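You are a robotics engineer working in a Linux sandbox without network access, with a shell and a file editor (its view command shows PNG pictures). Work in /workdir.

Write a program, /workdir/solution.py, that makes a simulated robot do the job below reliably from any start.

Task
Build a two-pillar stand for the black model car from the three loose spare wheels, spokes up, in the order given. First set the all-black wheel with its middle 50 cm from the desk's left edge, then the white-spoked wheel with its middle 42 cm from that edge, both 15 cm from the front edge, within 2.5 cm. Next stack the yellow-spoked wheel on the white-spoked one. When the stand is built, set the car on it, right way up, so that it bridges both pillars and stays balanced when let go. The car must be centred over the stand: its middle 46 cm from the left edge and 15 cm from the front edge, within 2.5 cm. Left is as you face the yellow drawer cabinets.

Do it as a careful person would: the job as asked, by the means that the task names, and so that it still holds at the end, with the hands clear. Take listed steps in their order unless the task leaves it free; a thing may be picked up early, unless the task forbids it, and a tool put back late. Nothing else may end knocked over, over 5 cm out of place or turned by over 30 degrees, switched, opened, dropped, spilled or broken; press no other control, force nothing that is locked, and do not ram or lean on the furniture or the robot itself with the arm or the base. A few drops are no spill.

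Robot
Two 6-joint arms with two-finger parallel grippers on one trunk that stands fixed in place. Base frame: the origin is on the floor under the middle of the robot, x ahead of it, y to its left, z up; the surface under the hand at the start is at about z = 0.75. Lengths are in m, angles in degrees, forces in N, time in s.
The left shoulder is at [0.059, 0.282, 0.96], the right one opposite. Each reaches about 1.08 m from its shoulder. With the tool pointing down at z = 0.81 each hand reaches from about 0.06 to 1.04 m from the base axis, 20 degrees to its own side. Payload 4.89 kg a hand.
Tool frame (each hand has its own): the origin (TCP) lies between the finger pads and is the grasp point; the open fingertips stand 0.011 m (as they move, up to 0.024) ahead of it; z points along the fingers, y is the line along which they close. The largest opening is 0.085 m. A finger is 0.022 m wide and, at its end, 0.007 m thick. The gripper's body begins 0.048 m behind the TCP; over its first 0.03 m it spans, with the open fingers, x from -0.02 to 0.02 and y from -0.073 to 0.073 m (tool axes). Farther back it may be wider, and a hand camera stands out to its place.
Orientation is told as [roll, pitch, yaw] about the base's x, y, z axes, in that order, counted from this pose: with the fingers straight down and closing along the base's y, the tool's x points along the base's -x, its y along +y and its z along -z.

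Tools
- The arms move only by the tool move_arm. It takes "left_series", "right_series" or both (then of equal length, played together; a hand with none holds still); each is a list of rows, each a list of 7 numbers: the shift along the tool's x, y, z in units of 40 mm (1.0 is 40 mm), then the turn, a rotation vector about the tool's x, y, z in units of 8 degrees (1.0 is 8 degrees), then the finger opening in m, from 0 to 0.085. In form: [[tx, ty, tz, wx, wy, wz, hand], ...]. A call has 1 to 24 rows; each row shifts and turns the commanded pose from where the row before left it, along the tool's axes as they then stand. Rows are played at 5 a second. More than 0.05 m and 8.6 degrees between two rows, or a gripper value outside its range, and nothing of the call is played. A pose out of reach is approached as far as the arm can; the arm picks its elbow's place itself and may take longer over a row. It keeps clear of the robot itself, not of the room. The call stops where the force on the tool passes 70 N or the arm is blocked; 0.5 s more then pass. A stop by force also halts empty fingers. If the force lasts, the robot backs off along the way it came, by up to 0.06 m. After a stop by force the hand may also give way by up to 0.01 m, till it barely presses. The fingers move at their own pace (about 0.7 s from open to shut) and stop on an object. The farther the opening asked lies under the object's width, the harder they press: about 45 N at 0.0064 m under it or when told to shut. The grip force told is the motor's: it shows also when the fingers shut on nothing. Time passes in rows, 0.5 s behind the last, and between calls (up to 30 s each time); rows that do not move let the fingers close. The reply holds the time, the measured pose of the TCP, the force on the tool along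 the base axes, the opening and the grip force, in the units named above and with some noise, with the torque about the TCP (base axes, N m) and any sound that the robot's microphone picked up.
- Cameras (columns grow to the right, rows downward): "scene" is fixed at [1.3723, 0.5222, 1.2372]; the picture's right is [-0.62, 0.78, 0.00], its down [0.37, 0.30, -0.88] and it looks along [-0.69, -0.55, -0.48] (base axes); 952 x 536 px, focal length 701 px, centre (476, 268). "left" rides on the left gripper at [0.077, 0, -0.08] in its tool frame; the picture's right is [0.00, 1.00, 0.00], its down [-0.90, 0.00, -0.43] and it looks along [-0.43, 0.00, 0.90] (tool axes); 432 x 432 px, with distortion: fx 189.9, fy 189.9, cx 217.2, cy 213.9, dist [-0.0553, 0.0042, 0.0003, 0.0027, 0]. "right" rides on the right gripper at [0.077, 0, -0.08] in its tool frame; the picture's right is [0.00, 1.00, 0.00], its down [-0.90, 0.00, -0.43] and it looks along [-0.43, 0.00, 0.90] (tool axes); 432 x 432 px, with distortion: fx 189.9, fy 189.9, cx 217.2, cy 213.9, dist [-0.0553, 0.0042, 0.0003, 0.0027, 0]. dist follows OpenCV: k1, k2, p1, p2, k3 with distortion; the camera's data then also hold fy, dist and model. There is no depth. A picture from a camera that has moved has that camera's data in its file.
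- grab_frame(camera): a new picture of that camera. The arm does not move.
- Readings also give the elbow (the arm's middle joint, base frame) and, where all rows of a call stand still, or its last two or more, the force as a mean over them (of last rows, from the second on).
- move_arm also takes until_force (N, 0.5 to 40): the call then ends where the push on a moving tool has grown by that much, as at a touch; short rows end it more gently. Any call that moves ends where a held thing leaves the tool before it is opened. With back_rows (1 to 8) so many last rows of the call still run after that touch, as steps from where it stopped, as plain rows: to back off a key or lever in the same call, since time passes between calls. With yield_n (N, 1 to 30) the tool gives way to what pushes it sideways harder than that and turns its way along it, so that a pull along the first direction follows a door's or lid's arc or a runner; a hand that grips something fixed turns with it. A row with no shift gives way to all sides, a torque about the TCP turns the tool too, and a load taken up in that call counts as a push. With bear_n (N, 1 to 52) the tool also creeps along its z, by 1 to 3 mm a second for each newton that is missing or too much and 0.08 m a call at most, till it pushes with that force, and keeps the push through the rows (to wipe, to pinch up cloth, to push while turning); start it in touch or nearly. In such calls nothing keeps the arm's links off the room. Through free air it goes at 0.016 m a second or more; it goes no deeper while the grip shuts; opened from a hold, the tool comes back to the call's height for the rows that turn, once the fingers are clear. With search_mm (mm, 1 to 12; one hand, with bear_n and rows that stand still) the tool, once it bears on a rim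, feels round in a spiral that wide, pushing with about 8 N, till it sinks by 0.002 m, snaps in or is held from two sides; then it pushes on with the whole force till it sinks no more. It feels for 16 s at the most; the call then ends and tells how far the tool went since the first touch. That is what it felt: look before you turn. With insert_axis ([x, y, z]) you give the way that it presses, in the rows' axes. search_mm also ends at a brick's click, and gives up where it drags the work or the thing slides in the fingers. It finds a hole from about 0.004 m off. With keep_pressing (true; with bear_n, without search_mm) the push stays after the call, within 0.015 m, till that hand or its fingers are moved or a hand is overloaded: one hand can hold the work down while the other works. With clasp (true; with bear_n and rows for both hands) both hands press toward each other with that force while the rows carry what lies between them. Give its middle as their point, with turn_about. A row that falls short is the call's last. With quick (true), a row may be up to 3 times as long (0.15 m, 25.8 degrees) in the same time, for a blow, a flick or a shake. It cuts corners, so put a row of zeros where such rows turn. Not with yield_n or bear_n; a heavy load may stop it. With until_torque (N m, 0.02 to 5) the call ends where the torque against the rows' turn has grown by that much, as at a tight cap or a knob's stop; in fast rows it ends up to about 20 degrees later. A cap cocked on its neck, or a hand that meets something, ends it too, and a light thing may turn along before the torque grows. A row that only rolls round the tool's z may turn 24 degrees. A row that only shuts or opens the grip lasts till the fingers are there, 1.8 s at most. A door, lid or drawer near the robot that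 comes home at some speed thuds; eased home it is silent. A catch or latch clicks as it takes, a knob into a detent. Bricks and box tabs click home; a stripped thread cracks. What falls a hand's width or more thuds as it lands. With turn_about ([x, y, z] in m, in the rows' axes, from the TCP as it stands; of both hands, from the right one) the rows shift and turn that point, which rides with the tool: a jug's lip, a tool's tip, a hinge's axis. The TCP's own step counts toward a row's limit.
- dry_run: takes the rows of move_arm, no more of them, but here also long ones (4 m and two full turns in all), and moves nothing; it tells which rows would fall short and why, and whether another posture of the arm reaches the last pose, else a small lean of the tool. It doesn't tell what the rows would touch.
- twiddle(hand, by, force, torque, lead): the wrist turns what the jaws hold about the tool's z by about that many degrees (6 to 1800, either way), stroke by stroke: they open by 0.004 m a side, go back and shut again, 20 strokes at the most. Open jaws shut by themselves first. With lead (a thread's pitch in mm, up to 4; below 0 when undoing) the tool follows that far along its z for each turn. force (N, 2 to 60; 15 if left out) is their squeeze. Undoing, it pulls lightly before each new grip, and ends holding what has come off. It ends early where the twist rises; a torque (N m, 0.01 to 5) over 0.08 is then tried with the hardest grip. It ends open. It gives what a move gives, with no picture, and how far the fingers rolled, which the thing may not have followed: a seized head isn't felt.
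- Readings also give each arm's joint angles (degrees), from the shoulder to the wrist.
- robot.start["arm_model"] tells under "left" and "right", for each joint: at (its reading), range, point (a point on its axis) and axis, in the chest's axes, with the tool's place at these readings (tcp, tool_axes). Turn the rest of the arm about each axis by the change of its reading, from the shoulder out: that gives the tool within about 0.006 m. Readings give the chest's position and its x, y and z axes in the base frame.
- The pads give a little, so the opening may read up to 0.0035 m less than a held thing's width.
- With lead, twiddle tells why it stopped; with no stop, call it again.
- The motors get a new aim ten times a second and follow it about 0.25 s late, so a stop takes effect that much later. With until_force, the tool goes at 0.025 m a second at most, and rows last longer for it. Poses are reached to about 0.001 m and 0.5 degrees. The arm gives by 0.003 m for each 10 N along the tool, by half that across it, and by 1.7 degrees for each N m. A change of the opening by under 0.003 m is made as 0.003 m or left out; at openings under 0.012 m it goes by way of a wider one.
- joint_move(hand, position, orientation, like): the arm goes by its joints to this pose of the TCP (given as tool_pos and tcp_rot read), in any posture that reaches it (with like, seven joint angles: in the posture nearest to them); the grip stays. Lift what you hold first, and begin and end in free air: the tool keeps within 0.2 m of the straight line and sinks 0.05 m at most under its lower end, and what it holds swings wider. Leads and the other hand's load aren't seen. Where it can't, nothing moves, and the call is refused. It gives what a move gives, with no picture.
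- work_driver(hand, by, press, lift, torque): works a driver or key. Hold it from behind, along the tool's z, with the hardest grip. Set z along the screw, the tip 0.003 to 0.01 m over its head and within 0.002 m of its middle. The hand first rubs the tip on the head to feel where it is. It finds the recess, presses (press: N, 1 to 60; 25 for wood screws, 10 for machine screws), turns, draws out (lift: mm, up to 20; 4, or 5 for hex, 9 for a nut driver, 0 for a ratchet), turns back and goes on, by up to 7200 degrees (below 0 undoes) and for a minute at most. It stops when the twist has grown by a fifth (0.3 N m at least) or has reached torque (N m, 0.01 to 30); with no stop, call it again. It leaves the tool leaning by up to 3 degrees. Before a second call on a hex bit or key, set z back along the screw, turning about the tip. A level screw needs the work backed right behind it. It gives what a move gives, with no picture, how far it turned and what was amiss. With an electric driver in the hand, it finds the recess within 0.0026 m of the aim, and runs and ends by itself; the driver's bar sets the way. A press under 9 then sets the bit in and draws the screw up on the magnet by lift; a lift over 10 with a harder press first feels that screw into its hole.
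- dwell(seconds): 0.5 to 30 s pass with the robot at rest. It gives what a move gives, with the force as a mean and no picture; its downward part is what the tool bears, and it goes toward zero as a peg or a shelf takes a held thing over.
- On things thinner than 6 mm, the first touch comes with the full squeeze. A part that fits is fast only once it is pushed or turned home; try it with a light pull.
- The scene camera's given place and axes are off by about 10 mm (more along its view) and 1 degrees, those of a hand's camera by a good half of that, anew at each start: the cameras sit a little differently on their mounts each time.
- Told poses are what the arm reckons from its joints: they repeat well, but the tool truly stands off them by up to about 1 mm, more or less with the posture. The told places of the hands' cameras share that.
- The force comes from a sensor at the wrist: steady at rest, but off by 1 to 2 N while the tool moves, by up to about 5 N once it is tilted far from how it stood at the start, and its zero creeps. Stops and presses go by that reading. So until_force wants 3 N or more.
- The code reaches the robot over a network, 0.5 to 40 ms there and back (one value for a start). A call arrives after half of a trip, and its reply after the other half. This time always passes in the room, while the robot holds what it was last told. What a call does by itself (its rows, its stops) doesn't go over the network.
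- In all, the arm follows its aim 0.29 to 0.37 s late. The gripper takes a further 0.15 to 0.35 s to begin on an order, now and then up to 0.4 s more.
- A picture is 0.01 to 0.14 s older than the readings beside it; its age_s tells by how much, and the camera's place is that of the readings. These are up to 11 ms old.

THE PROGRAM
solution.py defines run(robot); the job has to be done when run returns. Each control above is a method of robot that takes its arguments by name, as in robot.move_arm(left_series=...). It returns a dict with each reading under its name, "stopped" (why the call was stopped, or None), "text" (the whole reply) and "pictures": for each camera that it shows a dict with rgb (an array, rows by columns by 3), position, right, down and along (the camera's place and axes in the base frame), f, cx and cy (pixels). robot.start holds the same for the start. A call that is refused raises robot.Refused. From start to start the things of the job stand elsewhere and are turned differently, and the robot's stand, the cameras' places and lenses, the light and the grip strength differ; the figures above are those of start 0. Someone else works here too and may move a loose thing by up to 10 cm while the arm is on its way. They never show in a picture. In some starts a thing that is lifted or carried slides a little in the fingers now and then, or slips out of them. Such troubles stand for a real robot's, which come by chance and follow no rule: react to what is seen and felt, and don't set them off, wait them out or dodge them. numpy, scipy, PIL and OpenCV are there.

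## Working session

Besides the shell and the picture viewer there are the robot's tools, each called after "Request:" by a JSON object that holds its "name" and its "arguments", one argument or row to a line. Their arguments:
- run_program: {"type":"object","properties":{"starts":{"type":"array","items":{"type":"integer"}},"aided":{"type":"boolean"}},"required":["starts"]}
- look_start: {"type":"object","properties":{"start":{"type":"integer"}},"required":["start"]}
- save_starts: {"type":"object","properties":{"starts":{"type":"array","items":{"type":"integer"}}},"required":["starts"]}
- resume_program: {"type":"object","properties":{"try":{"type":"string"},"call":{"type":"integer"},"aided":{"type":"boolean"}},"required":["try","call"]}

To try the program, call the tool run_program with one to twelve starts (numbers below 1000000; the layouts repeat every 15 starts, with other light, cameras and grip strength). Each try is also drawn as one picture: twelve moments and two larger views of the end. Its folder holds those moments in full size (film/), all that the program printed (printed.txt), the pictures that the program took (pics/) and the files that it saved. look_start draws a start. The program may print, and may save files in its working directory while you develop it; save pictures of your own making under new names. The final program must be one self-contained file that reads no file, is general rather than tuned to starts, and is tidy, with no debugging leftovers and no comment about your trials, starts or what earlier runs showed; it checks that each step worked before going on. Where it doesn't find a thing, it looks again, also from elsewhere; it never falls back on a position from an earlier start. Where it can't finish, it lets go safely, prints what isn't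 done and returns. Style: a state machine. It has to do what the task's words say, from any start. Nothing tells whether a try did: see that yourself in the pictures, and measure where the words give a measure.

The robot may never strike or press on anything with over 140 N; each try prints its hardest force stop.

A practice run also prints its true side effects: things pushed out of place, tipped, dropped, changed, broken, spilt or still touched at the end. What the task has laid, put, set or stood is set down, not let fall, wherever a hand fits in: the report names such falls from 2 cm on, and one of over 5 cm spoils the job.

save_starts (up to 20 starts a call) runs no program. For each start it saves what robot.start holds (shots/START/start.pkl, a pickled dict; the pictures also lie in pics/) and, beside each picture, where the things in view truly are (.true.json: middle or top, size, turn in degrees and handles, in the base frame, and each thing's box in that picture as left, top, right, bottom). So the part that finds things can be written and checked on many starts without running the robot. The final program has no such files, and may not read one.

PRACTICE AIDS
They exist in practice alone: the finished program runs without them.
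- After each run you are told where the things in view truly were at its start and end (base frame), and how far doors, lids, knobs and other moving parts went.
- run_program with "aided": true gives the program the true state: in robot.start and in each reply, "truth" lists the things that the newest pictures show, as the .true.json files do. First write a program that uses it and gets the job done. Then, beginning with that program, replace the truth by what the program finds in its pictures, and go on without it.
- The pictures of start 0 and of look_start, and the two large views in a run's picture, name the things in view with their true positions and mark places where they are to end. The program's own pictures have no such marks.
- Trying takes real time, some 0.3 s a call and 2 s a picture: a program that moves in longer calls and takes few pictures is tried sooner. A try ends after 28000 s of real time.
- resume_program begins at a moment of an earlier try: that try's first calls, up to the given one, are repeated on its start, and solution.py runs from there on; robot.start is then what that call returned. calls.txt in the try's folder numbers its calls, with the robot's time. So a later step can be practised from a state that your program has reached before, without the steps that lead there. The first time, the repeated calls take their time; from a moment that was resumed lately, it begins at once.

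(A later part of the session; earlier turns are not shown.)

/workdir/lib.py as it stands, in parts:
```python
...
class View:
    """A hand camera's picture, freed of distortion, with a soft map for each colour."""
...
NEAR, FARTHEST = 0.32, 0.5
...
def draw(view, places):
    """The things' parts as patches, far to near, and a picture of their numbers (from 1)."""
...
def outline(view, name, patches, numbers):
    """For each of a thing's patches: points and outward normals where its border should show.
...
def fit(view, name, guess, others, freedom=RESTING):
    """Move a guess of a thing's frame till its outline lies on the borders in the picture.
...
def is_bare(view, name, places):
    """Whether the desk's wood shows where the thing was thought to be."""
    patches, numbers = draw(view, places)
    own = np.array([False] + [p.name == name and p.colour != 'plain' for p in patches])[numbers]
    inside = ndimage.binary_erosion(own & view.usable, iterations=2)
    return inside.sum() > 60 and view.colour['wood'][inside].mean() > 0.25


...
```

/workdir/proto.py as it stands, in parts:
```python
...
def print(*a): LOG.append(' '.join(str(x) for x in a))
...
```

```bash
cd /workdir && cat src/d_job.py
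```

```text
# ---------------------------------------------------------------- the robot

class Trouble(Exception):
    """The job can't be carried on."""


class Arm:
    """One hand with its readings, its moves and its camera."""

    def __init__(self, robot, side):
        self.robot, self.side = robot, side
        self.reading = robot.start
        self.opening = FULLY_OPEN
        self.mount = np.eye(4)

    @property
    def pose(self):
        return np.array([*self.reading[self.side + '_tool_pos'], *self.reading[self.side + '_tcp_rot']])

    @property
    def tool(self):
        return tool_frame(self.pose)

    @property
    def width(self):
        return self.reading[self.side + '_width']

    def move(self, *poses, step=0.04, **guard):
        """Go straight from pose to pose. Tells whether it got through without being stopped."""
        frames = [tool_frame(pose) for pose in subdivided([self.pose, *poses], step)]
        rows = []
        for before, after in zip(frames, frames[1:]):
            change = np.linalg.inv(before) @ after
            turn = np.degrees(Rotation.from_matrix(change[:3, :3]).as_rotvec())
            rows.append(np.concatenate([change[:3, 3] / 0.04, turn / 8, [self.opening]]).tolist())
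        return all(self._play(rows[first:first + 24], **guard) for first in range(0, len(rows), 24))

    def travel(self, pose):
        """Go to a pose in free air; a long or hindered way leads high over everything on the desk."""
        pose = within_reach(self.side, pose)
        if np.linalg.norm(pose[:2] - self.pose[:2]) < 0.12 and self.move(pose):
            return
        if not self.move(self.high_over(self.pose), self.high_over(pose), pose):
            raise Trouble(f'the {self.side} arm met something on its way')

    def high_over(self, pose):
        return within_reach(self.side, raised(pose, max(TRAVEL_Z - pose[2], 0)))

    def lower_till_touch(self, depth):
        return not self.move(raised(self.pose, -depth), step=0.002, until_force=5)

    def set_fingers(self, opening):
        self.opening = opening
        self._play([[0, 0, 0, 0, 0, 0, opening]])

    def view(self):
        picture = self.robot.grab_frame(camera=self.side)['pictures'][self.side]
        return View(picture, self.tool, self.width, self.mount)

    def _play(self, rows, **guard):
        self.reading = self.robot.move_arm(**{self.side + '_series': rows}, **guard)
        return not self.reading['stopped']


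# ---------------------------------------------------------------- the state machine

class State(Enum):
    SURVEY = auto()
    CHOOSE = auto()
    SEARCH = auto()
    APPROACH = auto()
    GRASP = auto()
    CARRY = auto()
    SET_DOWN = auto()
    LET_GO = auto()
    CONFIRM = auto()
    GIVE_UP = auto()
    END = auto()


# How often a state may be entered for one thing before the job is given up.
PATIENCE = {State.SURVEY: 3, State.SEARCH: 8, State.APPROACH: 24, State.GRASP: 14,
            State.CARRY: 100, State.SET_DOWN: 14, State.CONFIRM: 5}

# Each hand looks at its side of the desk from several directions: x, y, pitch, yaw.
SURVEY_POSES = {'left': [(0.71, 0.4, 0, 0), (0.75, 0.45, 0, 60), (0.77, 0.3, 0, -60), (0.79, 0.28, -20, 0)],
                'right': [(0.71, -0.2, 0, 0), (0.75, -0.2, 0, -60), (0.75, -0.3, 0, 60), (0.79, -0.12, -20, 0)]}
SURVEY_SHIFTS = [(0, 0), (-0.08, 0.06), (0.06, 0)]


class Job:
    """Each state is the method of its name, which does one step, checks it and gives the next state."""

    def __init__(self, robot):
        self.robot = robot
        self.arms = {side: Arm(robot, side) for side in SIDE}
        self.survey_views = {side: [] for side in SIDE}
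        self.entered = Counter()
        self.world = None
        self.arm = self.arms['right']    # the hand at work
        self.name = None     # the thing being dealt with
        self.aside = None    # where it is put for a while, if it isn't going to its goal
        self.plan = None
        self.grip = None     # the tool's frame in the thing's frame, while it is held
        self.route = []
        self.trouble = None

    def run(self):
        state = State.SURVEY
        while state is not State.END:
            self.entered[state, self.name] += 1
            try:
                if self.entered[state, self.name] > PATIENCE.get(state, np.inf):
                    raise Trouble(f'the step {state.name} kept failing')
                state = getattr(self, state.name.lower())()
            except (Trouble, self.robot.Refused) as trouble:
                self.trouble = self.trouble or str(trouble)
                state = State.END if state is State.GIVE_UP else State.GIVE_UP
        self.report()

    # ---- states

    def survey(self):
        """Look over the desk, calibrate both cameras, and find the desk's edges and the things."""
        round_number = self.entered[State.SURVEY, None]
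        dx, dy = SURVEY_SHIFTS[round_number - 1]
        calibrated = True
        for side, arm in self.arms.items():
            for x, y, pitch, yaw in SURVEY_POSES[side]:
                arm.travel([x + dx, y + dy, TRAVEL_Z, 0, pitch, yaw])
                self.survey_views[side].append(arm.view())
            mount = calibrate(self.survey_views[side])
            calibrated &= mount is not None
            arm.mount = arm.mount if mount is None else mount
            for view in self.survey_views[side]:
                view.remount(arm.mount)
        views = self.survey_views['right'] + self.survey_views['left']
        front, left = desk_edge(views, (-1, 0)), desk_edge(views, (0, 1))
        if front is None or left is None or not (calibrated or round_number == len(SURVEY_SHIFTS)):
            return State.SURVEY
        self.world = World(front, left)
        for view in views:
            self.world.observe(view)
        return State.CHOOSE

    def choose(self):
        """Take up the first step that isn't done, or first clear away what hinders it."""
        world = self.world
        self.name, self.aside = next((name for name in ORDER if not world.is_done(name)), None), None
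        if self.name is None:
            return State.CONFIRM
        astray = [name for name in world.places if world.is_raised(name) and not world.is_done(name)]
        if not astray and self.name not in world.places:
            return State.SEARCH
        hindering = astray or [name for name in world.others(self.name) if world.blocks(name, self.name)]
        if hindering:
            self.name = max(hindering, key=lambda name: world.places[name][2, 3] + HEIGHT[name])
            self.aside = free_spot(world, self.name)
        return State.APPROACH

    def search(self):
        """Look for a missing thing, first where it was last seen, then all along the desk."""
        world = self.world
        spots = [world.spot(*at) for at in lattice(np.arange(0.1, 1.2, 0.2), (0.1, 0.28))]
        last = world.last_seen.get(self.name, world.spot(FROM_LEFT[CAR]))
        lookouts = [(last, 0.92, 0), (last, TRAVEL_Z, 50), (last, TRAVEL_Z, -50)]
        lookouts += [(spot, TRAVEL_Z, 0) for spot in sorted(spots, key=lambda spot: apart(spot, last))]
        for spot, z, yaw in lookouts:
            pose = np.array([*spot[:2, 3], z, 0, 0, yaw])
            if crowding(world.obstacles(None), apply(tool_frame(pose), hand_points(FULLY_OPEN)), 0.04):
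                pose[2] = TRAVEL_Z
            self.take_over(max(SIDE, key=lambda side: reach_to_spare(side, tool_frame(pose))), spot)
            self.arm.travel(pose)
            if self.name in self.look():
                return State.CHOOSE
        raise Trouble(f'the {self.name} was not found')

    def approach(self):
        """Plan the grasp, go over the thing and see that it still lies there."""
        world, name = self.world, self.name
        place = world.places[name]
        self.plan = plan_grasp(world, name, self.destination())
        if self.plan is None:
            raise Trouble(f'no grasp was found for the {name}')
        self.take_over(self.plan.side, place, self.destination())
        self.arm.opening = OPENING[name]
        self.arm.travel(backed_off(place @ self.plan.grip, 0.13))
        if name not in self.look():
            world.forget(name)
        return State.GRASP if self.lies_within(place, 0.005) else State.CHOOSE

    def grasp(self):
        """Come down round the thing in stages, watching it, and close the fingers."""
        arm, name = self.arm, self.name
        for height, guard, allowed in ((0.06, {}, 0.004), (0.038, {'until_force': 8}, 0.003),
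                                       (0, {'until_force': 8}, 0.005)):
            place = self.world.places[name]
            pose = raised(tool_pose(place @ self.plan.grip), height)
            arrived = arm.move(pose, step=0.005 if guard else 0.03, **guard)
            self.look()
            if not (arrived and self.lies_within(place, allowed)):
                return State.LET_GO
        arm.set_fingers(GRIP_WIDTH[name] - 0.012)
        if not self.is_holding():
            return State.LET_GO
        place = self.world.places[name]
        off_centre = (np.linalg.inv(arm.tool) @ place)[1, 3]
        self.grip = np.linalg.inv(nudged(place, -off_centre * arm.tool[:3, 1])) @ arm.tool
        self.route = []
        return State.CARRY

    def carry(self):
        """Carry the thing one stretch, then check the hold on it and the place it is going to."""
        arm, name, grip = self.arm, self.name, self.grip
        if not self.route:
            start = arm.tool @ np.linalg.inv(grip)
            self.route = plan_route(self.world, name, arm.side, grip, start, self.target())
        stretch, self.route = self.route[:8], self.route[8:]
        arrived = arm.move(*stretch, step=0.02)
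        if not (arrived and self.is_holding()):
            return State.LET_GO
        self.look()
        if name == CAR:
            self.look(self.idle_arm())
        if self.aside is None and not self.world.is_ready_for(name):
            return self.put_aside()
        if self.grip[2, 3] > self.plan.grip[2, 3] + 0.012 and not self.world.is_raised(name):
            return State.LET_GO
        if self.route and np.linalg.norm(self.grip[:3, 3] - grip[:3, 3]) > 0.004:
            self.route = []
            return State.CARRY
        return State.CARRY if self.route else State.SET_DOWN

    def set_down(self):
        """Line the thing up, lower it till it bears, and check that it does so at the right height."""
        arm, target = self.arm, self.target()
        pose = tool_pose(target @ self.grip)
        drop = self.world.places[self.name][2, 3] - target[2, 3]
        if not (arm.move(raised(pose, max(drop, 0.008)), step=0.01) and self.is_holding()):
            return State.LET_GO
        touched = arm.lower_till_touch(arm.pose[2] - pose[2] + 0.01)
        if not self.is_holding():
            return State.LET_GO
        self.look()
        if not touched or abs(self.world.places[self.name][2, 3] - target[2, 3]) > 0.008:
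            return self.put_aside()
        self.grip = None
        self.world.places[self.name] = target
        return State.LET_GO

    def let_go(self):
        """Open the hand, back away, and see how the thing has come to lie."""
        arm, name, world = self.arm, self.name, self.world
        if self.grip is not None:
            if self.is_holding():
                arm.lower_till_touch(arm.pose[2] - DESK_Z)
            world.places[name] = flat_on_desk(arm.tool @ np.linalg.inv(self.grip))
            self.grip = None
        arm.set_fingers(OPENING[name])
        rise = max(DESK_Z + 0.11 - arm.pose[2], 0.02)
        arm.move(within_reach(arm.side, raised(arm.pose, rise)), step=0.015)
        arm.move(backed_off(arm.tool, 0.05))
        if name not in self.look():
            world.forget(name)
        return State.CHOOSE

    def confirm(self):
        """With both hands high and clear, see that the car stays on its stand."""
        stand = self.world.spot(FROM_LEFT[CAR])
        self.take_over(self.arm.side, stand)
        self.arm.opening = FULLY_OPEN
        self.arm.travel([*stand[:2, 3], 0.96, 0, 0, self.arm.pose[5]])
        self.robot.dwell(seconds=2)
        if CAR not in self.look():
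            self.world.forget(CAR)
        if not self.world.is_done(CAR):
            return State.CHOOSE
        self.stand_by(self.arm, stand)
        return State.END

    def give_up(self):
        """Set down whatever is held, and lift the hands clear."""
        if self.grip is not None:
            self.let_go()
        for arm in self.arms.values():
            arm.move(arm.high_over(arm.pose))
        return State.END

    # ---- helpers of the states

    def report(self):
        undone = [name for name in ORDER if self.world is None or not self.world.is_done(name)]
        if undone:
            print(f'Not done, as {self.trouble}. Not in place: {", ".join(undone)}.')
        else:
            print('Done: the stand is built and the car rests on it.')

    def destination(self):
        return self.world.goal(self.name) if self.aside is None else self.aside

    def target(self):
        """The frame that the thing is to have when it is let go."""
        return self.destination() @ frame(angles=(0, 0, self.plan.turn))

    def put_aside(self):
        self.aside = free_spot(self.world, self.name, self.arm.side, self.grip)
        self.plan, self.route = self.plan._replace(turn=0), []
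        return State.CARRY

    def is_holding(self):
        return abs(self.arm.width - GRIP_WIDTH[self.name]) < 0.006

    def lies_within(self, place, allowed):
        """Whether the thing is still known to lie as it did."""
        now = self.world.places.get(self.name)
        return now is not None and np.abs(self.world.cloud(self.name) - apply(place, CLOUD[self.name])).max() < allowed

    def idle_arm(self):
        return next(arm for arm in self.arms.values() if arm is not self.arm)

    def take_over(self, side, *places):
        """Give the work to one hand, and send the other out of its way."""
        self.arm = self.arms[side]
        self.stand_by(self.idle_arm(), *places, self.arm.tool)

    def stand_by(self, arm, *places):
        """Wait high up beside these places, with the camera turned toward them."""
        side = SIDE[arm.side]
        y = side * (max(side * place[1, 3] for place in places) + 0.28)
        pose = within_reach(arm.side, [self.world.spot(0)[0, 3], y, TRAVEL_Z, 0, 0, -35 * side])
        if np.abs(pose - arm.pose)[:3].max() > 0.03:
            arm.travel(pose)

    def look(self, arm=None):
        """Take a picture and learn from it. Gives the things that it has confirmed."""
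        arm, name = arm or self.arm, self.name
        view = arm.view()
        if self.grip is None:
            return self.world.observe(view)
        place = self.arm.tool @ np.linalg.inv(self.grip)
        if arm is self.arm:
            fits = [fit(view, name, nudged(place, (0, 0, -slide)), self.world.others(name), HELD)
                    for slide in (0, 0.008, 0.016)]
            best = max(fits, key=lambda result: result.score * result.shown)
            place = best.place if is_good(name, best) else place
            self.grip = np.linalg.inv(place) @ arm.tool
        self.world.places[name] = place
        return self.world.observe(view, name)


def run(robot):
    Job(robot).run()
```

```bash
cd /workdir && ls runs | tail -12; cat src/z_debug.py; cat src/y_fault.py; cat sm.py; cat runs/008_start127/log.txt | cut -c1-230 | tail -90
```

```text
007_start10
007_start4
007_start6
007_start7
007_start8
008_start120
008_start121
008_start122
008_start125
008_start126
008_start127
008_start129


# ================================================================ DEBUG
import pickle, time, traceback
_LOG, _PICS = [], []
def _log(*a): _LOG.append(' '.join(str(x) for x in a))
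def _short(F): return f'({F[0,3]:.3f},{F[1,3]:.3f},{F[2,3]:.3f} t{tilt(F):.0f} h{heading(F):.0f})'
def _wrap_state(name):
    inner = getattr(Job, name)
    def outer(self):
        t = time.process_time()
        _log('>>', name.upper(), (self.name or '')[:5], 'aside' + _short(self.aside) if self.aside is not None else '')
        r = inner(self)
        _log('<<', r.name, f'cpu {time.process_time() - t:.1f}')
        return r
    setattr(Job, name, outer)
for _s in State:
    if _s is not State.END: _wrap_state(_s.name.lower())
_play0 = Arm._play
def _play(self, rows, **guard):
    r = _play0(self, rows, **guard); R = self.reading
    _log('   mv', self.side[0], len(rows), np.round(self.pose, 3).tolist(), 'w', self.width, 'F', R[self.side + '_wrist_force'], 't', R['time_s'], R['stopped'] or '', *[R[k] for k in R if 'sound' in k])
    return r
Arm._play = _play
def _view(self):
    r = self.robot.grab_frame(camera=self.side); picture = r['pictures'][self.side]
    _PICS.append(dict(side=self.side, pic=picture, tool=self.tool, width=self.width, mount=self.mount, truth=r.get('truth')))
    return View(picture, self.tool, self.width, self.mount)
Arm.view = _view
_obs0 = World.observe
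def _obs(self, view, held=None):
    before = dict(self.places); c = _obs0(self, view, held)
    _PICS[-1].update(before=before, after=dict(self.places), held=held)
    _log('   see', len(_PICS) - 1, *[n[0] + ('*' if n in c else 'H' if n == held else '') + _short(self.places[n]) for n in ORDER if n in self.places])
    return c
World.observe = _obs
def run(robot):
    job = Job(robot)
    try:
        job.run()
    except Exception:
        _log(traceback.format_exc()); print(traceback.format_exc()[-600:])
    finally:
        open('log.txt', 'w').write('\n'.join(_LOG))
        pickle.dump(dict(pics=_PICS, mounts={s: a.mount for s, a in job.arms.items()}, edges=job.world and job.world.edges, solid=job.world and job.world.solid.sum(2).astype(np.uint8)), open('log.pkl', 'wb'))
        c = Counter()
        for (s, n), k in job.entered.items():
            if s.name in ('SEARCH', 'GRASP', 'SET_DOWN'): c[(n or '-')[0] + s.name[:3].lower()] = k
        print(*[f'{k}{v}' for k, v in c.items()])


# ================================================================ STAGED FAULTS (practice only)
_carry0, _choose0 = Job.carry, Job.choose
def _fault(job):
    if not hasattr(job, 'fault'):
        p = job.world.places; key = np.r_[p[BLACK][:2, 3], p[YELLOW][:2, 3]]
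        job.fault = _FAULTS.get(min(_LAYOUTS, key=lambda k: np.abs(key - _LAYOUTS[k]).max()), ('none',)); print('FAULT', job.fault)
    return job.fault
def _carry(self):
    f = _fault(self)
    if f[0] == 'drop' and f[1] == self.name:
        _, name, over, dx, dy, lift = f; self.fault = ('none',)
        ref = self.world.goal(over); t = self.target(); t[:3, 3] = [ref[0, 3] + dx, ref[1, 3] + dy, DESK_Z + lift]
        end = tool_pose(t @ self.grip); up = self.arm.pose; up[2] = end[2]
        self.arm.move(up, end, step=0.02); self.look()
        self.arm.set_fingers(GRIP_WIDTH[name] + 0.005); self.arm.set_fingers(GRIP_WIDTH[name] - 0.012)
        return State.LET_GO
    return _carry0(self)
def _choose(self):
    f = _fault(self); w = self.world
    if f[0] == 'move' and all(w.is_done(n) for n in f[5]):
        _, name, over, dx, dy, _, secret = f; self.fault = ('none',)
        old = dict(w.places); self.name = name
        while name in w.places and apart(w.places[name], nudged(w.goal(over), (dx, dy, 0))) > 0.01:
            self.aside = nudged(w.goal(over), (dx, dy, 0)); s = State.APPROACH
            while s is not State.CHOOSE: s = getattr(self, s.name.lower())()
        if secret: w.places = old
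    return _choose0(self)
Job.carry, Job.choose = _carry, _choose
import sys,glob,re
for d in sorted(glob.glob(f'runs/{sys.argv[1]}_*'),key=lambda s:int(s.split('start')[1])):
    L=open(d+'/log.txt').read().split('\n'); seq=[]; ev=[]
    for l in L:
        if l.startswith('>>'):
            s=l.split()[1]; c={'SURVEY':'V','CHOOSE':' ','SEARCH':'?','APPROACH':'A','GRASP':'G','CARRY':'c','SET_DOWN':'S','LET_GO':'L','CONFIRM':'!','GIVE_UP':'X'}[s]
            if s=='APPROACH': c=l.split()[2][0]+('(aside)' if 'aside' in l else '')+':'
            seq.append(c)
        if 'left the tool' in l: seq.append('<slip>')
        if 'thud' in l: seq.append('<thud>')
    print(d.split('start')[1],''.join(seq))
   mv r 1 [0.749, -0.098, 0.79, 0.0, -0.9, -78.7] w 0.0679 F [0.0, -0.1, -1.9] t 224.4 
   mv r 15 [0.749, -0.098, 0.77, -0.1, -0.1, -78.6] w 0.0679 F [-0.5, 0.3, -1.8] t 227.6 stopped in row 13 (right hand): the force on the tool changed by as much as was asked; the commanded pose now lies on the row's line, as far 
   see 78 a(0.756,0.074,0.750 t0 h0) w(0.719,0.182,0.750 t0 h-0) y(0.719,0.182,0.770 t0 h-0) cH(0.749,-0.099,0.750 t1 h11)
<< LET_GO cpu 0.2
>> LET_GO car aside(0.749,-0.099,0.750 t0 h11)
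   mv r 1 [0.749, -0.099, 0.77, 0.0, -0.8, -78.6] w 0.0853 F [-0.1, -0.2, 0.2] t 229.1 
   mv r 7 [0.749, -0.099, 0.86, 0.0, -0.8, -78.6] w 0.0853 F [0.3, -0.4, 0.2] t 231.1 
   mv r 2 [0.749, -0.099, 0.911, 0.0, -0.8, -78.6] w 0.0853 F [0.2, -0.7, 0.3] t 232.1 
   see 79 a*(0.755,0.075,0.750 t0 h0) w(0.719,0.182,0.750 t0 h-0) y(0.719,0.182,0.770 t0 h-0) c*(0.749,-0.099,0.750 t0 h11)
<< CHOOSE cpu 0.2
>> CHOOSE car aside(0.749,-0.099,0.750 t0 h11)
<< APPROACH cpu 0.0
>> APPROACH all-b 
   mv r 16 [0.719, -0.205, 0.99, 0.1, -0.3, 34.7] w 0.0853 F [0.0, -0.8, 0.2] t 236.3 
   mv l 13 [0.755, 0.074, 0.904, -0.1, 0.0, -45.1] w 0.0704 F [0.5, -0.3, 0.5] t 239.9 
   see 80 a*(0.756,0.076,0.750 t0 h0) w(0.719,0.182,0.750 t0 h-0) y*(0.718,0.182,0.770 t0 h-0) c*(0.749,-0.099,0.750 t0 h11)
<< GRASP cpu 0.4
>> GRASP all-b 
   mv l 3 [0.756, 0.076, 0.834, -0.1, 0.0, -45.1] w 0.0704 F [0.3, 0.2, 0.2] t 241.6 
   see 81 a*(0.755,0.075,0.750 t0 h0) w(0.719,0.182,0.750 t0 h-0) y*(0.718,0.182,0.770 t0 h-0) c(0.749,-0.099,0.750 t0 h11)
   mv l 5 [0.756, 0.076, 0.813, -0.1, 0.0, -45.1] w 0.0704 F [-0.3, 0.0, 0.6] t 243.3 
   see 82 a*(0.755,0.075,0.750 t0 h0) w(0.719,0.182,0.750 t0 h-0) y*(0.718,0.182,0.770 t0 h-0) c(0.749,-0.099,0.750 t0 h11)
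   mv l 8 [0.754, 0.075, 0.775, 0.4, 0.2, -44.6] w 0.0704 F [0.4, -0.2, 0.3] t 245.7 
   see 83 a*(0.755,0.075,0.750 t0 h0) w(0.719,0.182,0.750 t0 h-0) y(0.718,0.182,0.770 t0 h-0) c(0.749,-0.099,0.750 t0 h11)
   mv l 1 [0.754, 0.075, 0.775, 0.4, 0.2, -44.6] w 0.0456 F [0.6, -0.1, 0.6] t 247.2 
<< CARRY cpu 0.3
>> CARRY all-b 
   mv l 6 [0.719, 0.101, 0.794, 0.4, 0.1, -44.6] w 0.0456 F [0.8, -0.3, -0.3] t 249.3 
   see 84 aH(0.720,0.102,0.769 t0 h0) w(0.719,0.182,0.750 t0 h-0) y*(0.718,0.182,0.770 t0 h-0) c(0.749,-0.099,0.750 t0 h11)
<< SET_DOWN cpu 0.4
>> SET_DOWN all-b 
   mv l 1 [0.719, 0.1, 0.794, 0.4, 0.2, -44.6] w 0.0456 F [0.7, 0.0, -0.1] t 250.3 
   mv l 15 [0.718, 0.101, 0.775, 0.4, 0.2, -44.6] w 0.0456 F [0.2, -0.1, 0.9] t 253.3 stopped in row 12 (left hand): the force on the tool changed by as much as was asked; the commanded pose now lies on the row's line, as far alon
   see 85 aH(0.719,0.101,0.750 t0 h-0) w(0.719,0.182,0.750 t0 h-0) y*(0.718,0.182,0.770 t0 h-0) c(0.749,-0.099,0.750 t0 h11)
<< LET_GO cpu 0.1
>> LET_GO all-b 
   mv l 1 [0.718, 0.101, 0.775, 0.4, 0.2, -44.6] w 0.0701 F [0.2, 0.0, 0.5] t 254.7 
   mv l 6 [0.718, 0.101, 0.86, 0.4, 0.1, -44.6] w 0.0701 F [0.4, -0.1, -0.5] t 256.5 
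   mv l 2 [0.719, 0.1, 0.91, 0.4, 0.2, -44.6] w 0.0701 F [0.4, 0.0, -0.3] t 257.6 
   see 86 a*(0.719,0.102,0.750 t0 h-0) w(0.719,0.182,0.750 t0 h-0) y*(0.717,0.182,0.770 t0 h-0) c(0.749,-0.099,0.750 t0 h11)
<< CHOOSE cpu 0.1
>> CHOOSE all-b 
<< APPROACH cpu 0.0
>> APPROACH car 
   mv l 13 [0.72, 0.423, 0.989, -0.2, -0.2, -35.5] w 0.0701 F [0.1, -0.5, -0.2] t 261.0 
   mv r 16 [0.749, -0.098, 0.9, 0.1, -0.2, -78.9] w 0.0853 F [-0.1, -0.3, 0.2] t 264.8 
   see 87 a(0.719,0.102,0.750 t0 h-0) w(0.719,0.182,0.750 t0 h-0) y(0.717,0.182,0.770 t0 h-0) c*(0.749,-0.099,0.750 t0 h11)
<< GRASP cpu 0.2
>> GRASP car 
   mv r 3 [0.749, -0.099, 0.831, 0.1, -0.1, -78.8] w 0.0853 F [-0.3, -0.2, 0.8] t 266.2 
   see 88 a(0.719,0.102,0.750 t0 h-0) w(0.719,0.182,0.750 t0 h-0) y(0.717,0.182,0.770 t0 h-0) c*(0.749,-0.099,0.750 t0 h11)
   mv r 5 [0.749, -0.099, 0.807, -0.3, 0.2, -78.8] w 0.0853 F [0.5, 0.0, 0.9] t 267.9 
   see 89 a(0.719,0.102,0.750 t0 h-0) w(0.719,0.182,0.750 t0 h-0) y(0.717,0.182,0.770 t0 h-0) c*(0.749,-0.099,0.750 t0 h11)
   mv r 8 [0.749, -0.098, 0.77, 0.0, -0.2, -78.8] w 0.0853 F [0.1, 0.3, 1.1] t 270.3 
   see 90 a(0.719,0.102,0.750 t0 h-0) w(0.719,0.182,0.750 t0 h-0) y(0.717,0.182,0.770 t0 h-0) c*(0.749,-0.099,0.750 t0 h11)
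   mv r 1 [0.749, -0.098, 0.771, 0.1, -0.1, -78.8] w 0.0679 F [-0.5, 0.0, 2.1] t 271.7 
<< CARRY cpu 0.4
>> CARRY car 
   mv r 10 [0.738, -0.011, 0.808, 0.3, 1.8, -82.3] w 0.0679 F [0.1, -0.3, -2.4] t 276.7 
   see 91 a(0.719,0.102,0.750 t0 h-0) w(0.719,0.182,0.750 t0 h-0) y(0.717,0.182,0.770 t0 h-0) cH(0.738,-0.011,0.787 t2 h8)
   see 92 a(0.719,0.102,0.750 t0 h-0) w(0.719,0.182,0.750 t0 h-0) y(0.717,0.182,0.770 t0 h-0) cH(0.738,-0.011,0.787 t2 h8)
<< CARRY cpu 2.7
>> CARRY car 
   mv r 8 [0.723, 0.1, 0.812, 0.0, 3.3, -87.2] w 0.0679 F [0.1, -0.2, -2.0] t 279.3 
   see 93 a(0.719,0.102,0.750 t0 h-0) w(0.719,0.182,0.750 t0 h-0) y(0.717,0.182,0.770 t0 h-0) cH(0.723,0.101,0.791 t4 h3)
   see 94 a(0.719,0.102,0.750 t0 h-0) w(0.719,0.182,0.750 t0 h-0) y(0.717,0.182,0.770 t0 h-0) cH(0.723,0.101,0.791 t4 h3)
<< CARRY cpu 0.4
>> CARRY car 
   mv r 3 [0.718, 0.142, 0.817, 0.0, 4.1, -88.7] w 0.0679 F [0.6, -0.3, -1.9] t 281.0 
   see 95 a(0.719,0.102,0.750 t0 h-0) w(0.719,0.182,0.750 t0 h-0) y(0.717,0.182,0.770 t0 h-0) cH(0.718,0.143,0.796 t5 h1)
   see 96 a(0.719,0.102,0.750 t0 h-0) w(0.719,0.182,0.750 t0 h-0) y(0.717,0.182,0.770 t0 h-0) cH(0.718,0.143,0.796 t5 h1)
<< SET_DOWN cpu 0.3
>> SET_DOWN car 
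   mv r 1 [0.719, 0.141, 0.817, -0.3, 3.7, -88.7] w 0.0679 F [0.7, -0.2, -2.3] t 282.2 
   mv r 14 [0.719, 0.141, 0.8, -0.3, 3.8, -88.7] w 0.0679 F [0.3, -0.2, -0.8] t 285.0 stopped in row 12 (right hand): the force on the tool changed by as much as was asked; the commanded pose now lies on the row's line, as far alo
   see 97 a(0.719,0.102,0.750 t0 h-0) w(0.719,0.182,0.750 t0 h-0) y(0.717,0.182,0.770 t0 h-0) cH(0.719,0.142,0.779 t4 h1)
<< LET_GO cpu 0.2
>> LET_GO car 
   mv r 1 [0.719, 0.141, 0.8, -0.3, 3.8, -88.7] w 0.0853 F [0.5, -0.2, 0.9] t 286.5 
   mv r 4 [0.718, 0.142, 0.859, -0.3, 3.8, -88.7] w 0.0853 F [0.2, 0.3, 0.7] t 287.9 
   mv r 2 [0.718, 0.138, 0.909, -0.3, 3.8, -88.7] w 0.0853 F [0.1, 0.0, 0.3] t 289.0 
   see 98 a(0.719,0.102,0.750 t0 h-0) w(0.719,0.182,0.750 t0 h-0) y(0.717,0.182,0.770 t0 h-0) c*(0.719,0.142,0.779 t5 h1)
<< CHOOSE cpu 0.2
>> CHOOSE car 
<< CONFIRM cpu 0.0
>> CONFIRM  
   mv r 2 [0.719, 0.141, 0.96, 0.0, -0.2, -88.7] w 0.0853 F [-0.2, -0.3, -0.5] t 290.2 
   see 99 a(0.719,0.102,0.750 t0 h-0) w(0.719,0.182,0.750 t0 h-0) y(0.717,0.182,0.770 t0 h-0) c*(0.719,0.142,0.778 t5 h1)
   mv r 19 [0.72, -0.139, 0.991, 0.0, -0.2, 35.2] w 0.0853 F [-0.2, 0.2, 0.5] t 297.3 
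<< END cpu 0.1
```

```bash
cd /workdir && cat dbg.py; for r in 008_start127 008_start129; do grep -E "see|>>" runs/$r/log.txt | cut -c1-150 > /tmp/$r.txt; done; sed -n '/CARRY yello/,$p' /tmp/008_start129.txt | head -60
```

```text
from t6 import *
def overlay(v,n,place,others,size=480,crop=True,show=None):
    patches,numbers=draw(v,{**others,n:place}); borders,shown=outline(v,n,patches,numbers)
    px=np.vstack([p.pixels for p in patches if p.name==n]); c=px.mean(0); r=min(240,np.abs(px-c).max()*1.15+6)
    if not crop: c,r=np.array([240,240]),240
    k=size/(2*r); A=np.array([[k,0,size/2-k*c[0]],[0,k,size/2-k*c[1]]])
    src=v.rgb[...,::-1].copy() if show is None else np.dstack([v.colour[show]*255.]*3)
    src[~v.usable]=src[~v.usable]*.7+[40,0,40]
    im=cv2.warpAffine(src.astype(np.float32),A,(size,size),flags=cv2.INTER_CUBIC).clip(0,255).astype(np.uint8)
    for b in borders:
        o,s=border_offsets(v,*b,3); p=v.project(b[1])
        for pi,ni,oi,si in zip(p,b[2],o,s):
            a=tuple((A@np.r_[pi,1]*16).astype(int)); e=tuple((A@np.r_[pi+ni*oi,1]*16).astype(int))
            col=(0,0,255) if si<.22 else (0,255,0) if abs(oi)<1 else (0,255,255)
            cv2.circle(im,a,24,col,-1,16,4)
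            if si>=.22: cv2.line(im,a,e,col,1,16,4)
    return im
def sheet(ims,path,w=4):
    ims=list(ims)
    while len(ims)%w: ims.append(ims[0]*0)
    cv2.imwrite(path,np.vstack([np.hstack(ims[i:i+w]) for i in range(0,len(ims),w)]))
if __name__=='__main__':
    M=pickle.load(open('mounts.pkl','rb')); ims=[]
    for a in sys.argv[1:]:
        i,n,*show=a.split(':'); d=D[int(i)]; n={'b':BLACK,'w':WHITE,'y':YELLOW,'c':CAR}[n]
        v=mkview(d,M[d['run'],d['hand']]); T=truth(d); O={k:T[k] for k in T if k!=n}
        f=fit(v,n,T[n],O); im=overlay(v,n,f.place,O,show=show[0] if show else None); cv2.putText(im,f'{a} {f.score:.2f} {f.shown:.2f}',(3,15),0,.5,(255,255,255)); ims.append(im)
    sheet(ims,'pics/dbg.png',3 if len(ims)<10 else 4)
>> CARRY yello 
   see 41 a(0.670,0.151,0.750 t0 h0) w*(0.639,0.271,0.750 t0 h0) yH(0.753,0.324,0.770 t1 h0) c(0.773,-0.301,0.750 t0 h-0)
>> CARRY yello aside(0.729,0.311,0.750 t0 h0)
   see 42 a*(0.670,0.151,0.750 t0 h0) w*(0.639,0.271,0.750 t0 h0) yH(0.729,0.311,0.770 t0 h0) c(0.773,-0.301,0.750 t0 h-0)
>> SET_DOWN yello aside(0.729,0.311,0.750 t0 h0)
   see 43 a(0.670,0.151,0.750 t0 h0) w*(0.639,0.271,0.750 t0 h0) yH(0.728,0.311,0.750 t0 h0) c(0.773,-0.301,0.750 t0 h-0)
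>> LET_GO yello aside(0.729,0.311,0.750 t0 h0)
   see 44 a*(0.670,0.152,0.750 t0 h0) w*(0.639,0.271,0.750 t0 h0) y*(0.728,0.311,0.750 t0 h0) c(0.773,-0.301,0.750 t0 h-0)
>> CHOOSE yello aside(0.729,0.311,0.750 t0 h0)
>> APPROACH white 
   see 45 a*(0.669,0.152,0.750 t0 h0) w*(0.639,0.271,0.750 t0 h0) y*(0.728,0.311,0.750 t0 h0) c(0.773,-0.301,0.750 t0 h-0)
>> GRASP white 
   see 46 a(0.669,0.152,0.750 t0 h0) w*(0.639,0.271,0.750 t0 h0) y*(0.728,0.311,0.750 t0 h0) c(0.773,-0.301,0.750 t0 h-0)
   see 47 a(0.669,0.152,0.750 t0 h0) w*(0.639,0.271,0.750 t0 h0) y(0.728,0.311,0.750 t0 h0) c(0.773,-0.301,0.750 t0 h-0)
   see 48 a(0.669,0.152,0.750 t0 h0) w*(0.639,0.271,0.750 t0 h0) y(0.728,0.311,0.750 t0 h0) c(0.773,-0.301,0.750 t0 h-0)
>> CARRY white 
   see 49 a(0.669,0.152,0.750 t0 h0) wH(0.668,0.231,0.769 t0 h0) y*(0.728,0.311,0.750 t0 h0) c(0.773,-0.301,0.750 t0 h-0)
>> SET_DOWN white 
   see 50 a(0.669,0.152,0.750 t0 h0) wH(0.669,0.232,0.750 t0 h0) y*(0.728,0.311,0.750 t0 h0) c(0.773,-0.301,0.750 t0 h-0)
>> LET_GO white 
   see 51 a*(0.670,0.152,0.750 t0 h0) w*(0.669,0.232,0.750 t0 h0) y*(0.728,0.312,0.750 t0 h0) c(0.773,-0.301,0.750 t0 h-0)
>> CHOOSE white 
>> APPROACH yello 
   see 52 a*(0.670,0.153,0.750 t0 h0) w*(0.670,0.232,0.750 t0 h0) y*(0.728,0.312,0.750 t0 h0) c(0.773,-0.301,0.750 t0 h-0)
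>> GRASP yello 
   see 53 a*(0.671,0.153,0.750 t0 h0) w*(0.669,0.232,0.750 t0 h0) y*(0.728,0.311,0.750 t0 h0) c(0.773,-0.301,0.750 t0 h-0)
   see 54 a*(0.671,0.152,0.750 t0 h0) w*(0.670,0.232,0.750 t0 h0) y*(0.728,0.311,0.750 t0 h0) c(0.773,-0.301,0.750 t0 h-0)
   see 55 a(0.671,0.152,0.750 t0 h0) w*(0.670,0.231,0.750 t0 h0) y*(0.729,0.311,0.750 t0 h0) c(0.773,-0.301,0.750 t0 h-0)
>> CARRY yello 
   see 56 a(0.671,0.152,0.750 t0 h0) w(0.670,0.231,0.750 t0 h0) yH(0.676,0.242,0.785 t0 h-0) c(0.773,-0.301,0.750 t0 h-0)
>> CARRY yello 
   see 57 a(0.671,0.152,0.750 t0 h0) w(0.670,0.231,0.750 t0 h0) yH(0.670,0.233,0.785 t0 h-0) c(0.773,-0.301,0.750 t0 h-0)
>> SET_DOWN yello 
   see 58 a(0.671,0.152,0.750 t0 h0) w(0.670,0.231,0.750 t0 h0) yH(0.670,0.231,0.771 t0 h-0) c(0.773,-0.301,0.750 t0 h-0)
>> LET_GO yello 
   see 59 a*(0.670,0.152,0.750 t0 h0) w(0.670,0.231,0.750 t0 h0) y*(0.670,0.232,0.770 t0 h0) c(0.773,-0.301,0.750 t0 h-0)
>> CHOOSE yello 
>> APPROACH car 
   see 60 a(0.670,0.152,0.750 t0 h0) w(0.670,0.231,0.750 t0 h0) y(0.670,0.232,0.770 t0 h0) c*(0.775,-0.301,0.750 t0 h-0)
>> GRASP car 
   see 61 a(0.670,0.152,0.750 t0 h0) w(0.670,0.231,0.750 t0 h0) y(0.670,0.232,0.770 t0 h0) c*(0.774,-0.301,0.750 t0 h-0)
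   see 62 a(0.670,0.152,0.750 t0 h0) w(0.670,0.231,0.750 t0 h0) y(0.670,0.232,0.770 t0 h0) c*(0.774,-0.302,0.750 t0 h-0)
   see 63 a(0.670,0.152,0.750 t0 h0) w(0.670,0.231,0.750 t0 h0) y(0.670,0.232,0.770 t0 h0) c*(0.775,-0.302,0.750 t0 h0)
>> CARRY car 
   see 64 a(0.670,0.152,0.750 t0 h0) w(0.670,0.231,0.750 t0 h0) y(0.670,0.232,0.770 t0 h0) cH(0.745,-0.203,0.769 t2 h-0)
   see 65 a(0.670,0.152,0.750 t0 h0) w(0.670,0.231,0.750 t0 h0) y*(0.670,0.232,0.770 t0 h0) cH(0.745,-0.203,0.769 t2 h-0)
>> CARRY car 
   see 66 a(0.670,0.152,0.750 t0 h0) w(0.670,0.231,0.750 t0 h0) y(0.670,0.232,0.770 t0 h0) cH(0.710,-0.091,0.770 t3 h-0)
   see 67 a(0.670,0.152,0.750 t0 h0) w(0.670,0.231,0.750 t0 h0) y*(0.670,0.232,0.770 t0 h0) cH(0.710,-0.091,0.770 t3 h-0)
>> CARRY car 
   see 68 a(0.670,0.152,0.750 t0 h0) w(0.670,0.231,0.750 t0 h0) y(0.670,0.232,0.770 t0 h0) cH(0.676,0.020,0.783 t3 h0)
   see 69 a(0.670,0.152,0.750 t0 h0) w(0.670,0.231,0.750 t0 h0) y*(0.670,0.232,0.770 t0 h0) cH(0.676,0.020,0.783 t3 h0)
>> CARRY car 
   see 70 a(0.670,0.152,0.750 t0 h0) w(0.670,0.231,0.750 t0 h0) y(0.670,0.232,0.770 t0 h0) cH(0.666,0.134,0.792 t5 h0)
   see 71 a(0.670,0.152,0.750 t0 h0) w(0.670,0.231,0.750 t0 h0) y(0.670,0.232,0.770 t0 h0) cH(0.666,0.134,0.792 t5 h0)
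>> CARRY car 
   see 72 a(0.670,0.152,0.750 t0 h0) w(0.670,0.231,0.750 t0 h0) y(0.670,0.232,0.770 t0 h0) cH(0.671,0.193,0.796 t5 h0)
   see 73 a(0.670,0.152,0.750 t0 h0) w(0.670,0.231,0.750 t0 h0) y(0.670,0.232,0.770 t0 h0) cH(0.671,0.193,0.796 t5 h0)
>> SET_DOWN car 
   see 74 a(0.670,0.152,0.750 t0 h0) w(0.670,0.231,0.750 t0 h0) y(0.670,0.232,0.770 t0 h0) cH(0.670,0.193,0.780 t5 h0)
```

```bash
cd /workdir && cat > t12.py <<'EOF'
import pickle,sys,cv2,numpy as np
from lib import *
run=sys.argv[1]; L=pickle.load(open(f'runs/{run}/log.pkl','rb'))
ims=[]
for i in map(int,sys.argv[2:]):
    p=L['pics'][i]; v=View(p['pic'],p['tool'],p['width'],p['mount'])
    im=v.rgb[...,::-1].clip(0,255).astype(np.uint8).copy()
    patches,numbers=draw(v,p['before'])
    for q in patches: cv2.polylines(im,[np.round(q.pixels).astype(np.int32)],True,(0,255,0),1)
    for n in p['before']:
        d=np.linalg.norm(p['before'][n][:3,3]-v.eye); sh=outline(v,n,patches,numbers)[1]
        f=fit(v,n,p['before'][n],{k:x for k,x in p['before'].items() if k!=n})
        print(i,p['side'],n,round(d,3),'shown',round(sh,2),'score',round(f.score,2),'bare',is_bare(v,n,p['before']))
    ims.append(im)
cv2.imwrite('pics/w.png',np.hstack(ims))
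EOF
grep -nE "see|>>" runs/008_start127/log.txt | sed -n '/APPROACH car/,+22p' | head -30 | cut -c1-140; python t12.py 008_start127 92 94
```

```text
159:>> APPROACH car 
162:   see 40 a(0.721,0.103,0.750 t0 h-0) w(0.719,0.182,0.750 t0 h-0) y(0.719,0.182,0.770 t0 h-0) c*(0.752,-0.336,0.750 t0 h-0)
164:>> GRASP car 
166:   see 41 a(0.721,0.103,0.750 t0 h-0) w(0.719,0.182,0.750 t0 h-0) y(0.719,0.182,0.770 t0 h-0) c*(0.752,-0.336,0.750 t0 h-0)
168:   see 42 a(0.721,0.103,0.750 t0 h-0) w(0.719,0.182,0.750 t0 h-0) y(0.719,0.182,0.770 t0 h-0) c*(0.752,-0.336,0.750 t0 h-0)
170:   see 43 a(0.721,0.103,0.750 t0 h-0) w(0.719,0.182,0.750 t0 h-0) y(0.719,0.182,0.770 t0 h-0) c*(0.752,-0.336,0.750 t0 h-0)
173:>> CARRY car 
175:   see 44 a(0.721,0.103,0.750 t0 h-0) w(0.719,0.182,0.750 t0 h-0) y(0.719,0.182,0.770 t0 h-0) cH(0.740,-0.236,0.769 t2 h0)
176:   see 45 a(0.721,0.103,0.750 t0 h-0) w(0.719,0.182,0.750 t0 h-0) y(0.719,0.182,0.770 t0 h-0) cH(0.740,-0.236,0.769 t2 h0)
178:>> CARRY car 
180:   see 46 a(0.721,0.103,0.750 t0 h-0) w(0.719,0.182,0.750 t0 h-0) y(0.719,0.182,0.770 t0 h-0) cH(0.723,-0.124,0.769 t3 h0)
181:   see 47 a(0.721,0.103,0.750 t0 h-0) w(0.719,0.182,0.750 t0 h-0) y(0.719,0.182,0.770 t0 h-0) cH(0.723,-0.124,0.769 t3 h0)
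183:>> CARRY car 
185:   see 48 a(0.721,0.103,0.750 t0 h-0) w(0.719,0.182,0.750 t0 h-0) y(0.719,0.182,0.770 t0 h-0) cH(0.721,-0.007,0.782 t3 h1)
186:   see 49 a(0.721,0.103,0.750 t0 h-0) w(0.719,0.182,0.750 t0 h-0) y(0.719,0.182,0.770 t0 h-0) cH(0.721,-0.007,0.782 t3 h1)
188:>> CARRY car 
190:   see 50 a(0.721,0.103,0.750 t0 h-0) w(0.719,0.182,0.750 t0 h-0) y(0.719,0.182,0.770 t0 h-0) cH(0.720,0.114,0.792 t5 h1)
191:   see 51 a(0.721,0.103,0.750 t0 h-0) w(0.719,0.182,0.750 t0 h-0) y(0.719,0.182,0.770 t0 h-0) cH(0.720,0.114,0.792 t5 h1)
193:>> CARRY car 
195:   see 52 a(0.721,0.103,0.750 t0 h-0) w(0.719,0.182,0.750 t0 h-0) y(0.719,0.182,0.770 t0 h-0) cH(0.720,0.143,0.796 t5 h1)
196:   see 53 a(0.721,0.103,0.750 t0 h-0) w(0.719,0.182,0.750 t0 h-0) y(0.719,0.182,0.770 t0 h-0) cH(0.720,0.143,0.796 t5 h1)
198:>> SET_DOWN car 
201:   see 54 a(0.721,0.103,0.750 t0 h-0) w(0.719,0.182,0.750 t0 h-0) y(0.719,0.182,0.770 t0 h-0) cH(0.720,0.143,0.788 t4 h1)
211:>> APPROACH car aside(0.719,-0.069,0.750 t0 h7)
214:   see 56 a(0.721,0.103,0.750 t0 h-0) w(0.719,0.182,0.750 t0 h-0) y(0.719,0.182,0.770 t0 h-0) c*(0.706,0.137,0.779 t22 h7)
216:>> GRASP car aside(0.719,-0.069,0.750 t0 h7)
218:   see 57 a(0.721,0.103,0.750 t0 h-0) w(0.719,0.182,0.750 t0 h-0) y(0.719,0.182,0.770 t0 h-0) c*(0.706,0.137,0.779 t22 h7)
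220:   see 58 a(0.721,0.103,0.750 t0 h-0) w(0.719,0.182,0.750 t0 h-0) y(0.719,0.182,0.770 t0 h-0) c*(0.706,0.137,0.779 t22 h7)
222:   see 59 a(0.721,0.103,0.750 t0 h-0) w(0.719,0.182,0.750 t0 h-0) y(0.719,0.182,0.770 t0 h-0) c*(0.706,0.137,0.778 t22 h7)
225:>> CARRY car aside(0.719,-0.069,0.750 t0 h7)
92 left white-spoked wheel 0.423 shown 0.21 score 0.0 bare False
92 left yellow-spoked wheel 0.408 shown 0.33 score 0.81 bare False
92 left car 0.554 shown 0.04 score 0.0 bare False
92 left all-black wheel 0.481 shown 0.42 score 0.0 bare False
94 left white-spoked wheel 0.422 shown 0.21 score 0.0 bare False
94 left yellow-spoked wheel 0.408 shown 0.24 score 0.0 bare False
94 left car 0.456 shown 0.21 score 0.64 bare False
94 left all-black wheel 0.48 shown 0.0 score 0.0 bare False
```

```bash
cd /workdir && python t12.py 008_start127 45 47
```

```text
45 left car 0.764 shown 0.0 score 0.0 bare False
45 left white-spoked wheel 0.423 shown 0.21 score 0.0 bare False
45 left all-black wheel 0.48 shown 0.39 score 0.0 bare True
45 left yellow-spoked wheel 0.409 shown 0.28 score 0.75 bare False
47 left car 0.66 shown 0.0 score 0.0 bare False
47 left white-spoked wheel 0.423 shown 0.21 score 0.0 bare False
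47 left all-black wheel 0.48 shown 0.42 score 0.0 bare True
47 left yellow-spoked wheel 0.409 shown 0.3 score 0.69 bare False
```

View /workdir/pics/w.png

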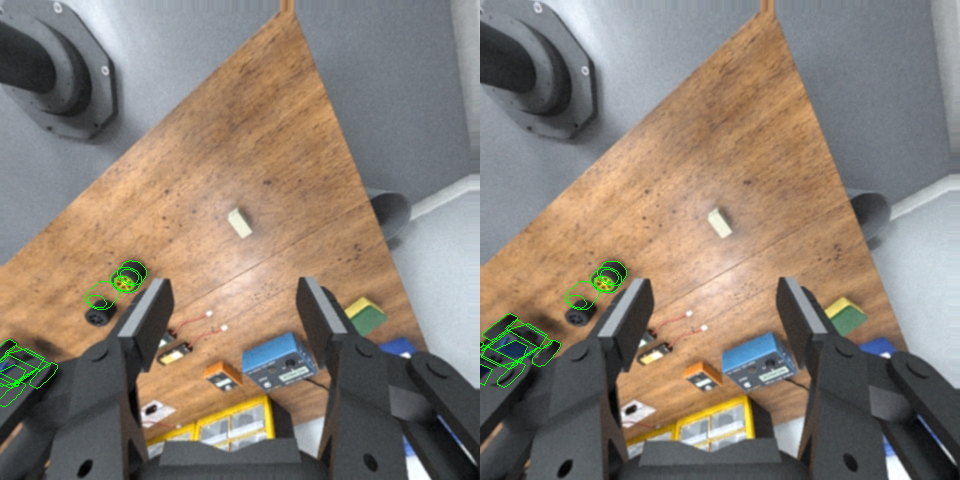

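```bash
cd /workdir && cat > t13.py <<'EOF'
import pickle,sys,cv2,glob,numpy as np
from multiprocessing import Pool
from lib import *
def one(d):
    L=pickle.load(open(d+'/log.pkl','rb')); out=[]; cnt=0
    for i,p in enumerate(L['pics']):
        if i<8 or 'before' not in p: continue
        v=View(p['pic'],p['tool'],p['width'],p['mount']); B=p['before']
        patches,numbers=draw(v,B)
        for n in B:
            if n==p['held']: continue
            dist=np.linalg.norm(B[n][:3,3]-v.eye); sh=outline(v,n,patches,numbers)[1]
            if dist<0.56 and (sh<0.42 or dist>FARTHEST):
                own=np.array([False]+[q.name==n and q.colour!='plain' for q in patches])[numbers]
                inside=ndimage.binary_erosion(own&v.usable,iterations=2)
                if inside.sum()>60:
                    cnt+=1; w=v.colour['wood'][inside].mean()
                    if w>0.15: out.append(f'{d[5:]} {i} {p["side"][0]} {n[:5]} d{dist:.2f} sh{sh:.2f} px{inside.sum()} wood{w:.2f}')
    return cnt,out
if __name__=='__main__':
    ds=[d for d in sorted(glob.glob('runs/00[5-8]_*')) if glob.glob(d+'/log.pkl')]
    with Pool(4) as P: R=P.map(one,ds)
    print(len(ds),sum(r[0] for r in R)); print('\n'.join(sum((r[1] for r in R),[])))
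EOF
nproc; time python t13.py
```

```text
2
27 673
006_start109 11 r car d0.24 sh0.01 px370 wood0.32
006_start109 45 r white d0.16 sh0.07 px206 wood0.25
006_start116 13 l white d0.27 sh0.13 px63 wood0.19
006_start119 12 r car d0.36 sh0.01 px172 wood0.33
006_start119 41 r white d0.17 sh0.17 px898 wood0.38
007_start4 17 l all-b d0.29 sh0.40 px222 wood0.23
007_start4 18 l all-b d0.28 sh0.25 px151 wood0.58
008_start120 11 r car d0.31 sh0.00 px79 wood0.59
008_start120 43 r white d0.28 sh0.23 px78 wood0.19
008_start122 15 r yello d0.27 sh0.15 px113 wood0.65
008_start125 31 l car d0.34 sh0.01 px245 wood0.17
008_start126 50 l all-b d0.24 sh0.27 px144 wood0.42
008_start127 45 l all-b d0.48 sh0.39 px448 wood0.92
008_start127 47 l all-b d0.48 sh0.42 px458 wood0.91
008_start127 48 r all-b d0.15 sh0.20 px4335 wood1.00
008_start127 49 l all-b d0.48 sh0.39 px457 wood0.88
008_start127 67 l all-b d0.24 sh0.37 px1555 wood0.97
008_start129 70 r yello d0.13 sh0.31 px1915 wood0.19
real	0m39.417s
user	1m4.163s
sys	0m5.615s
```

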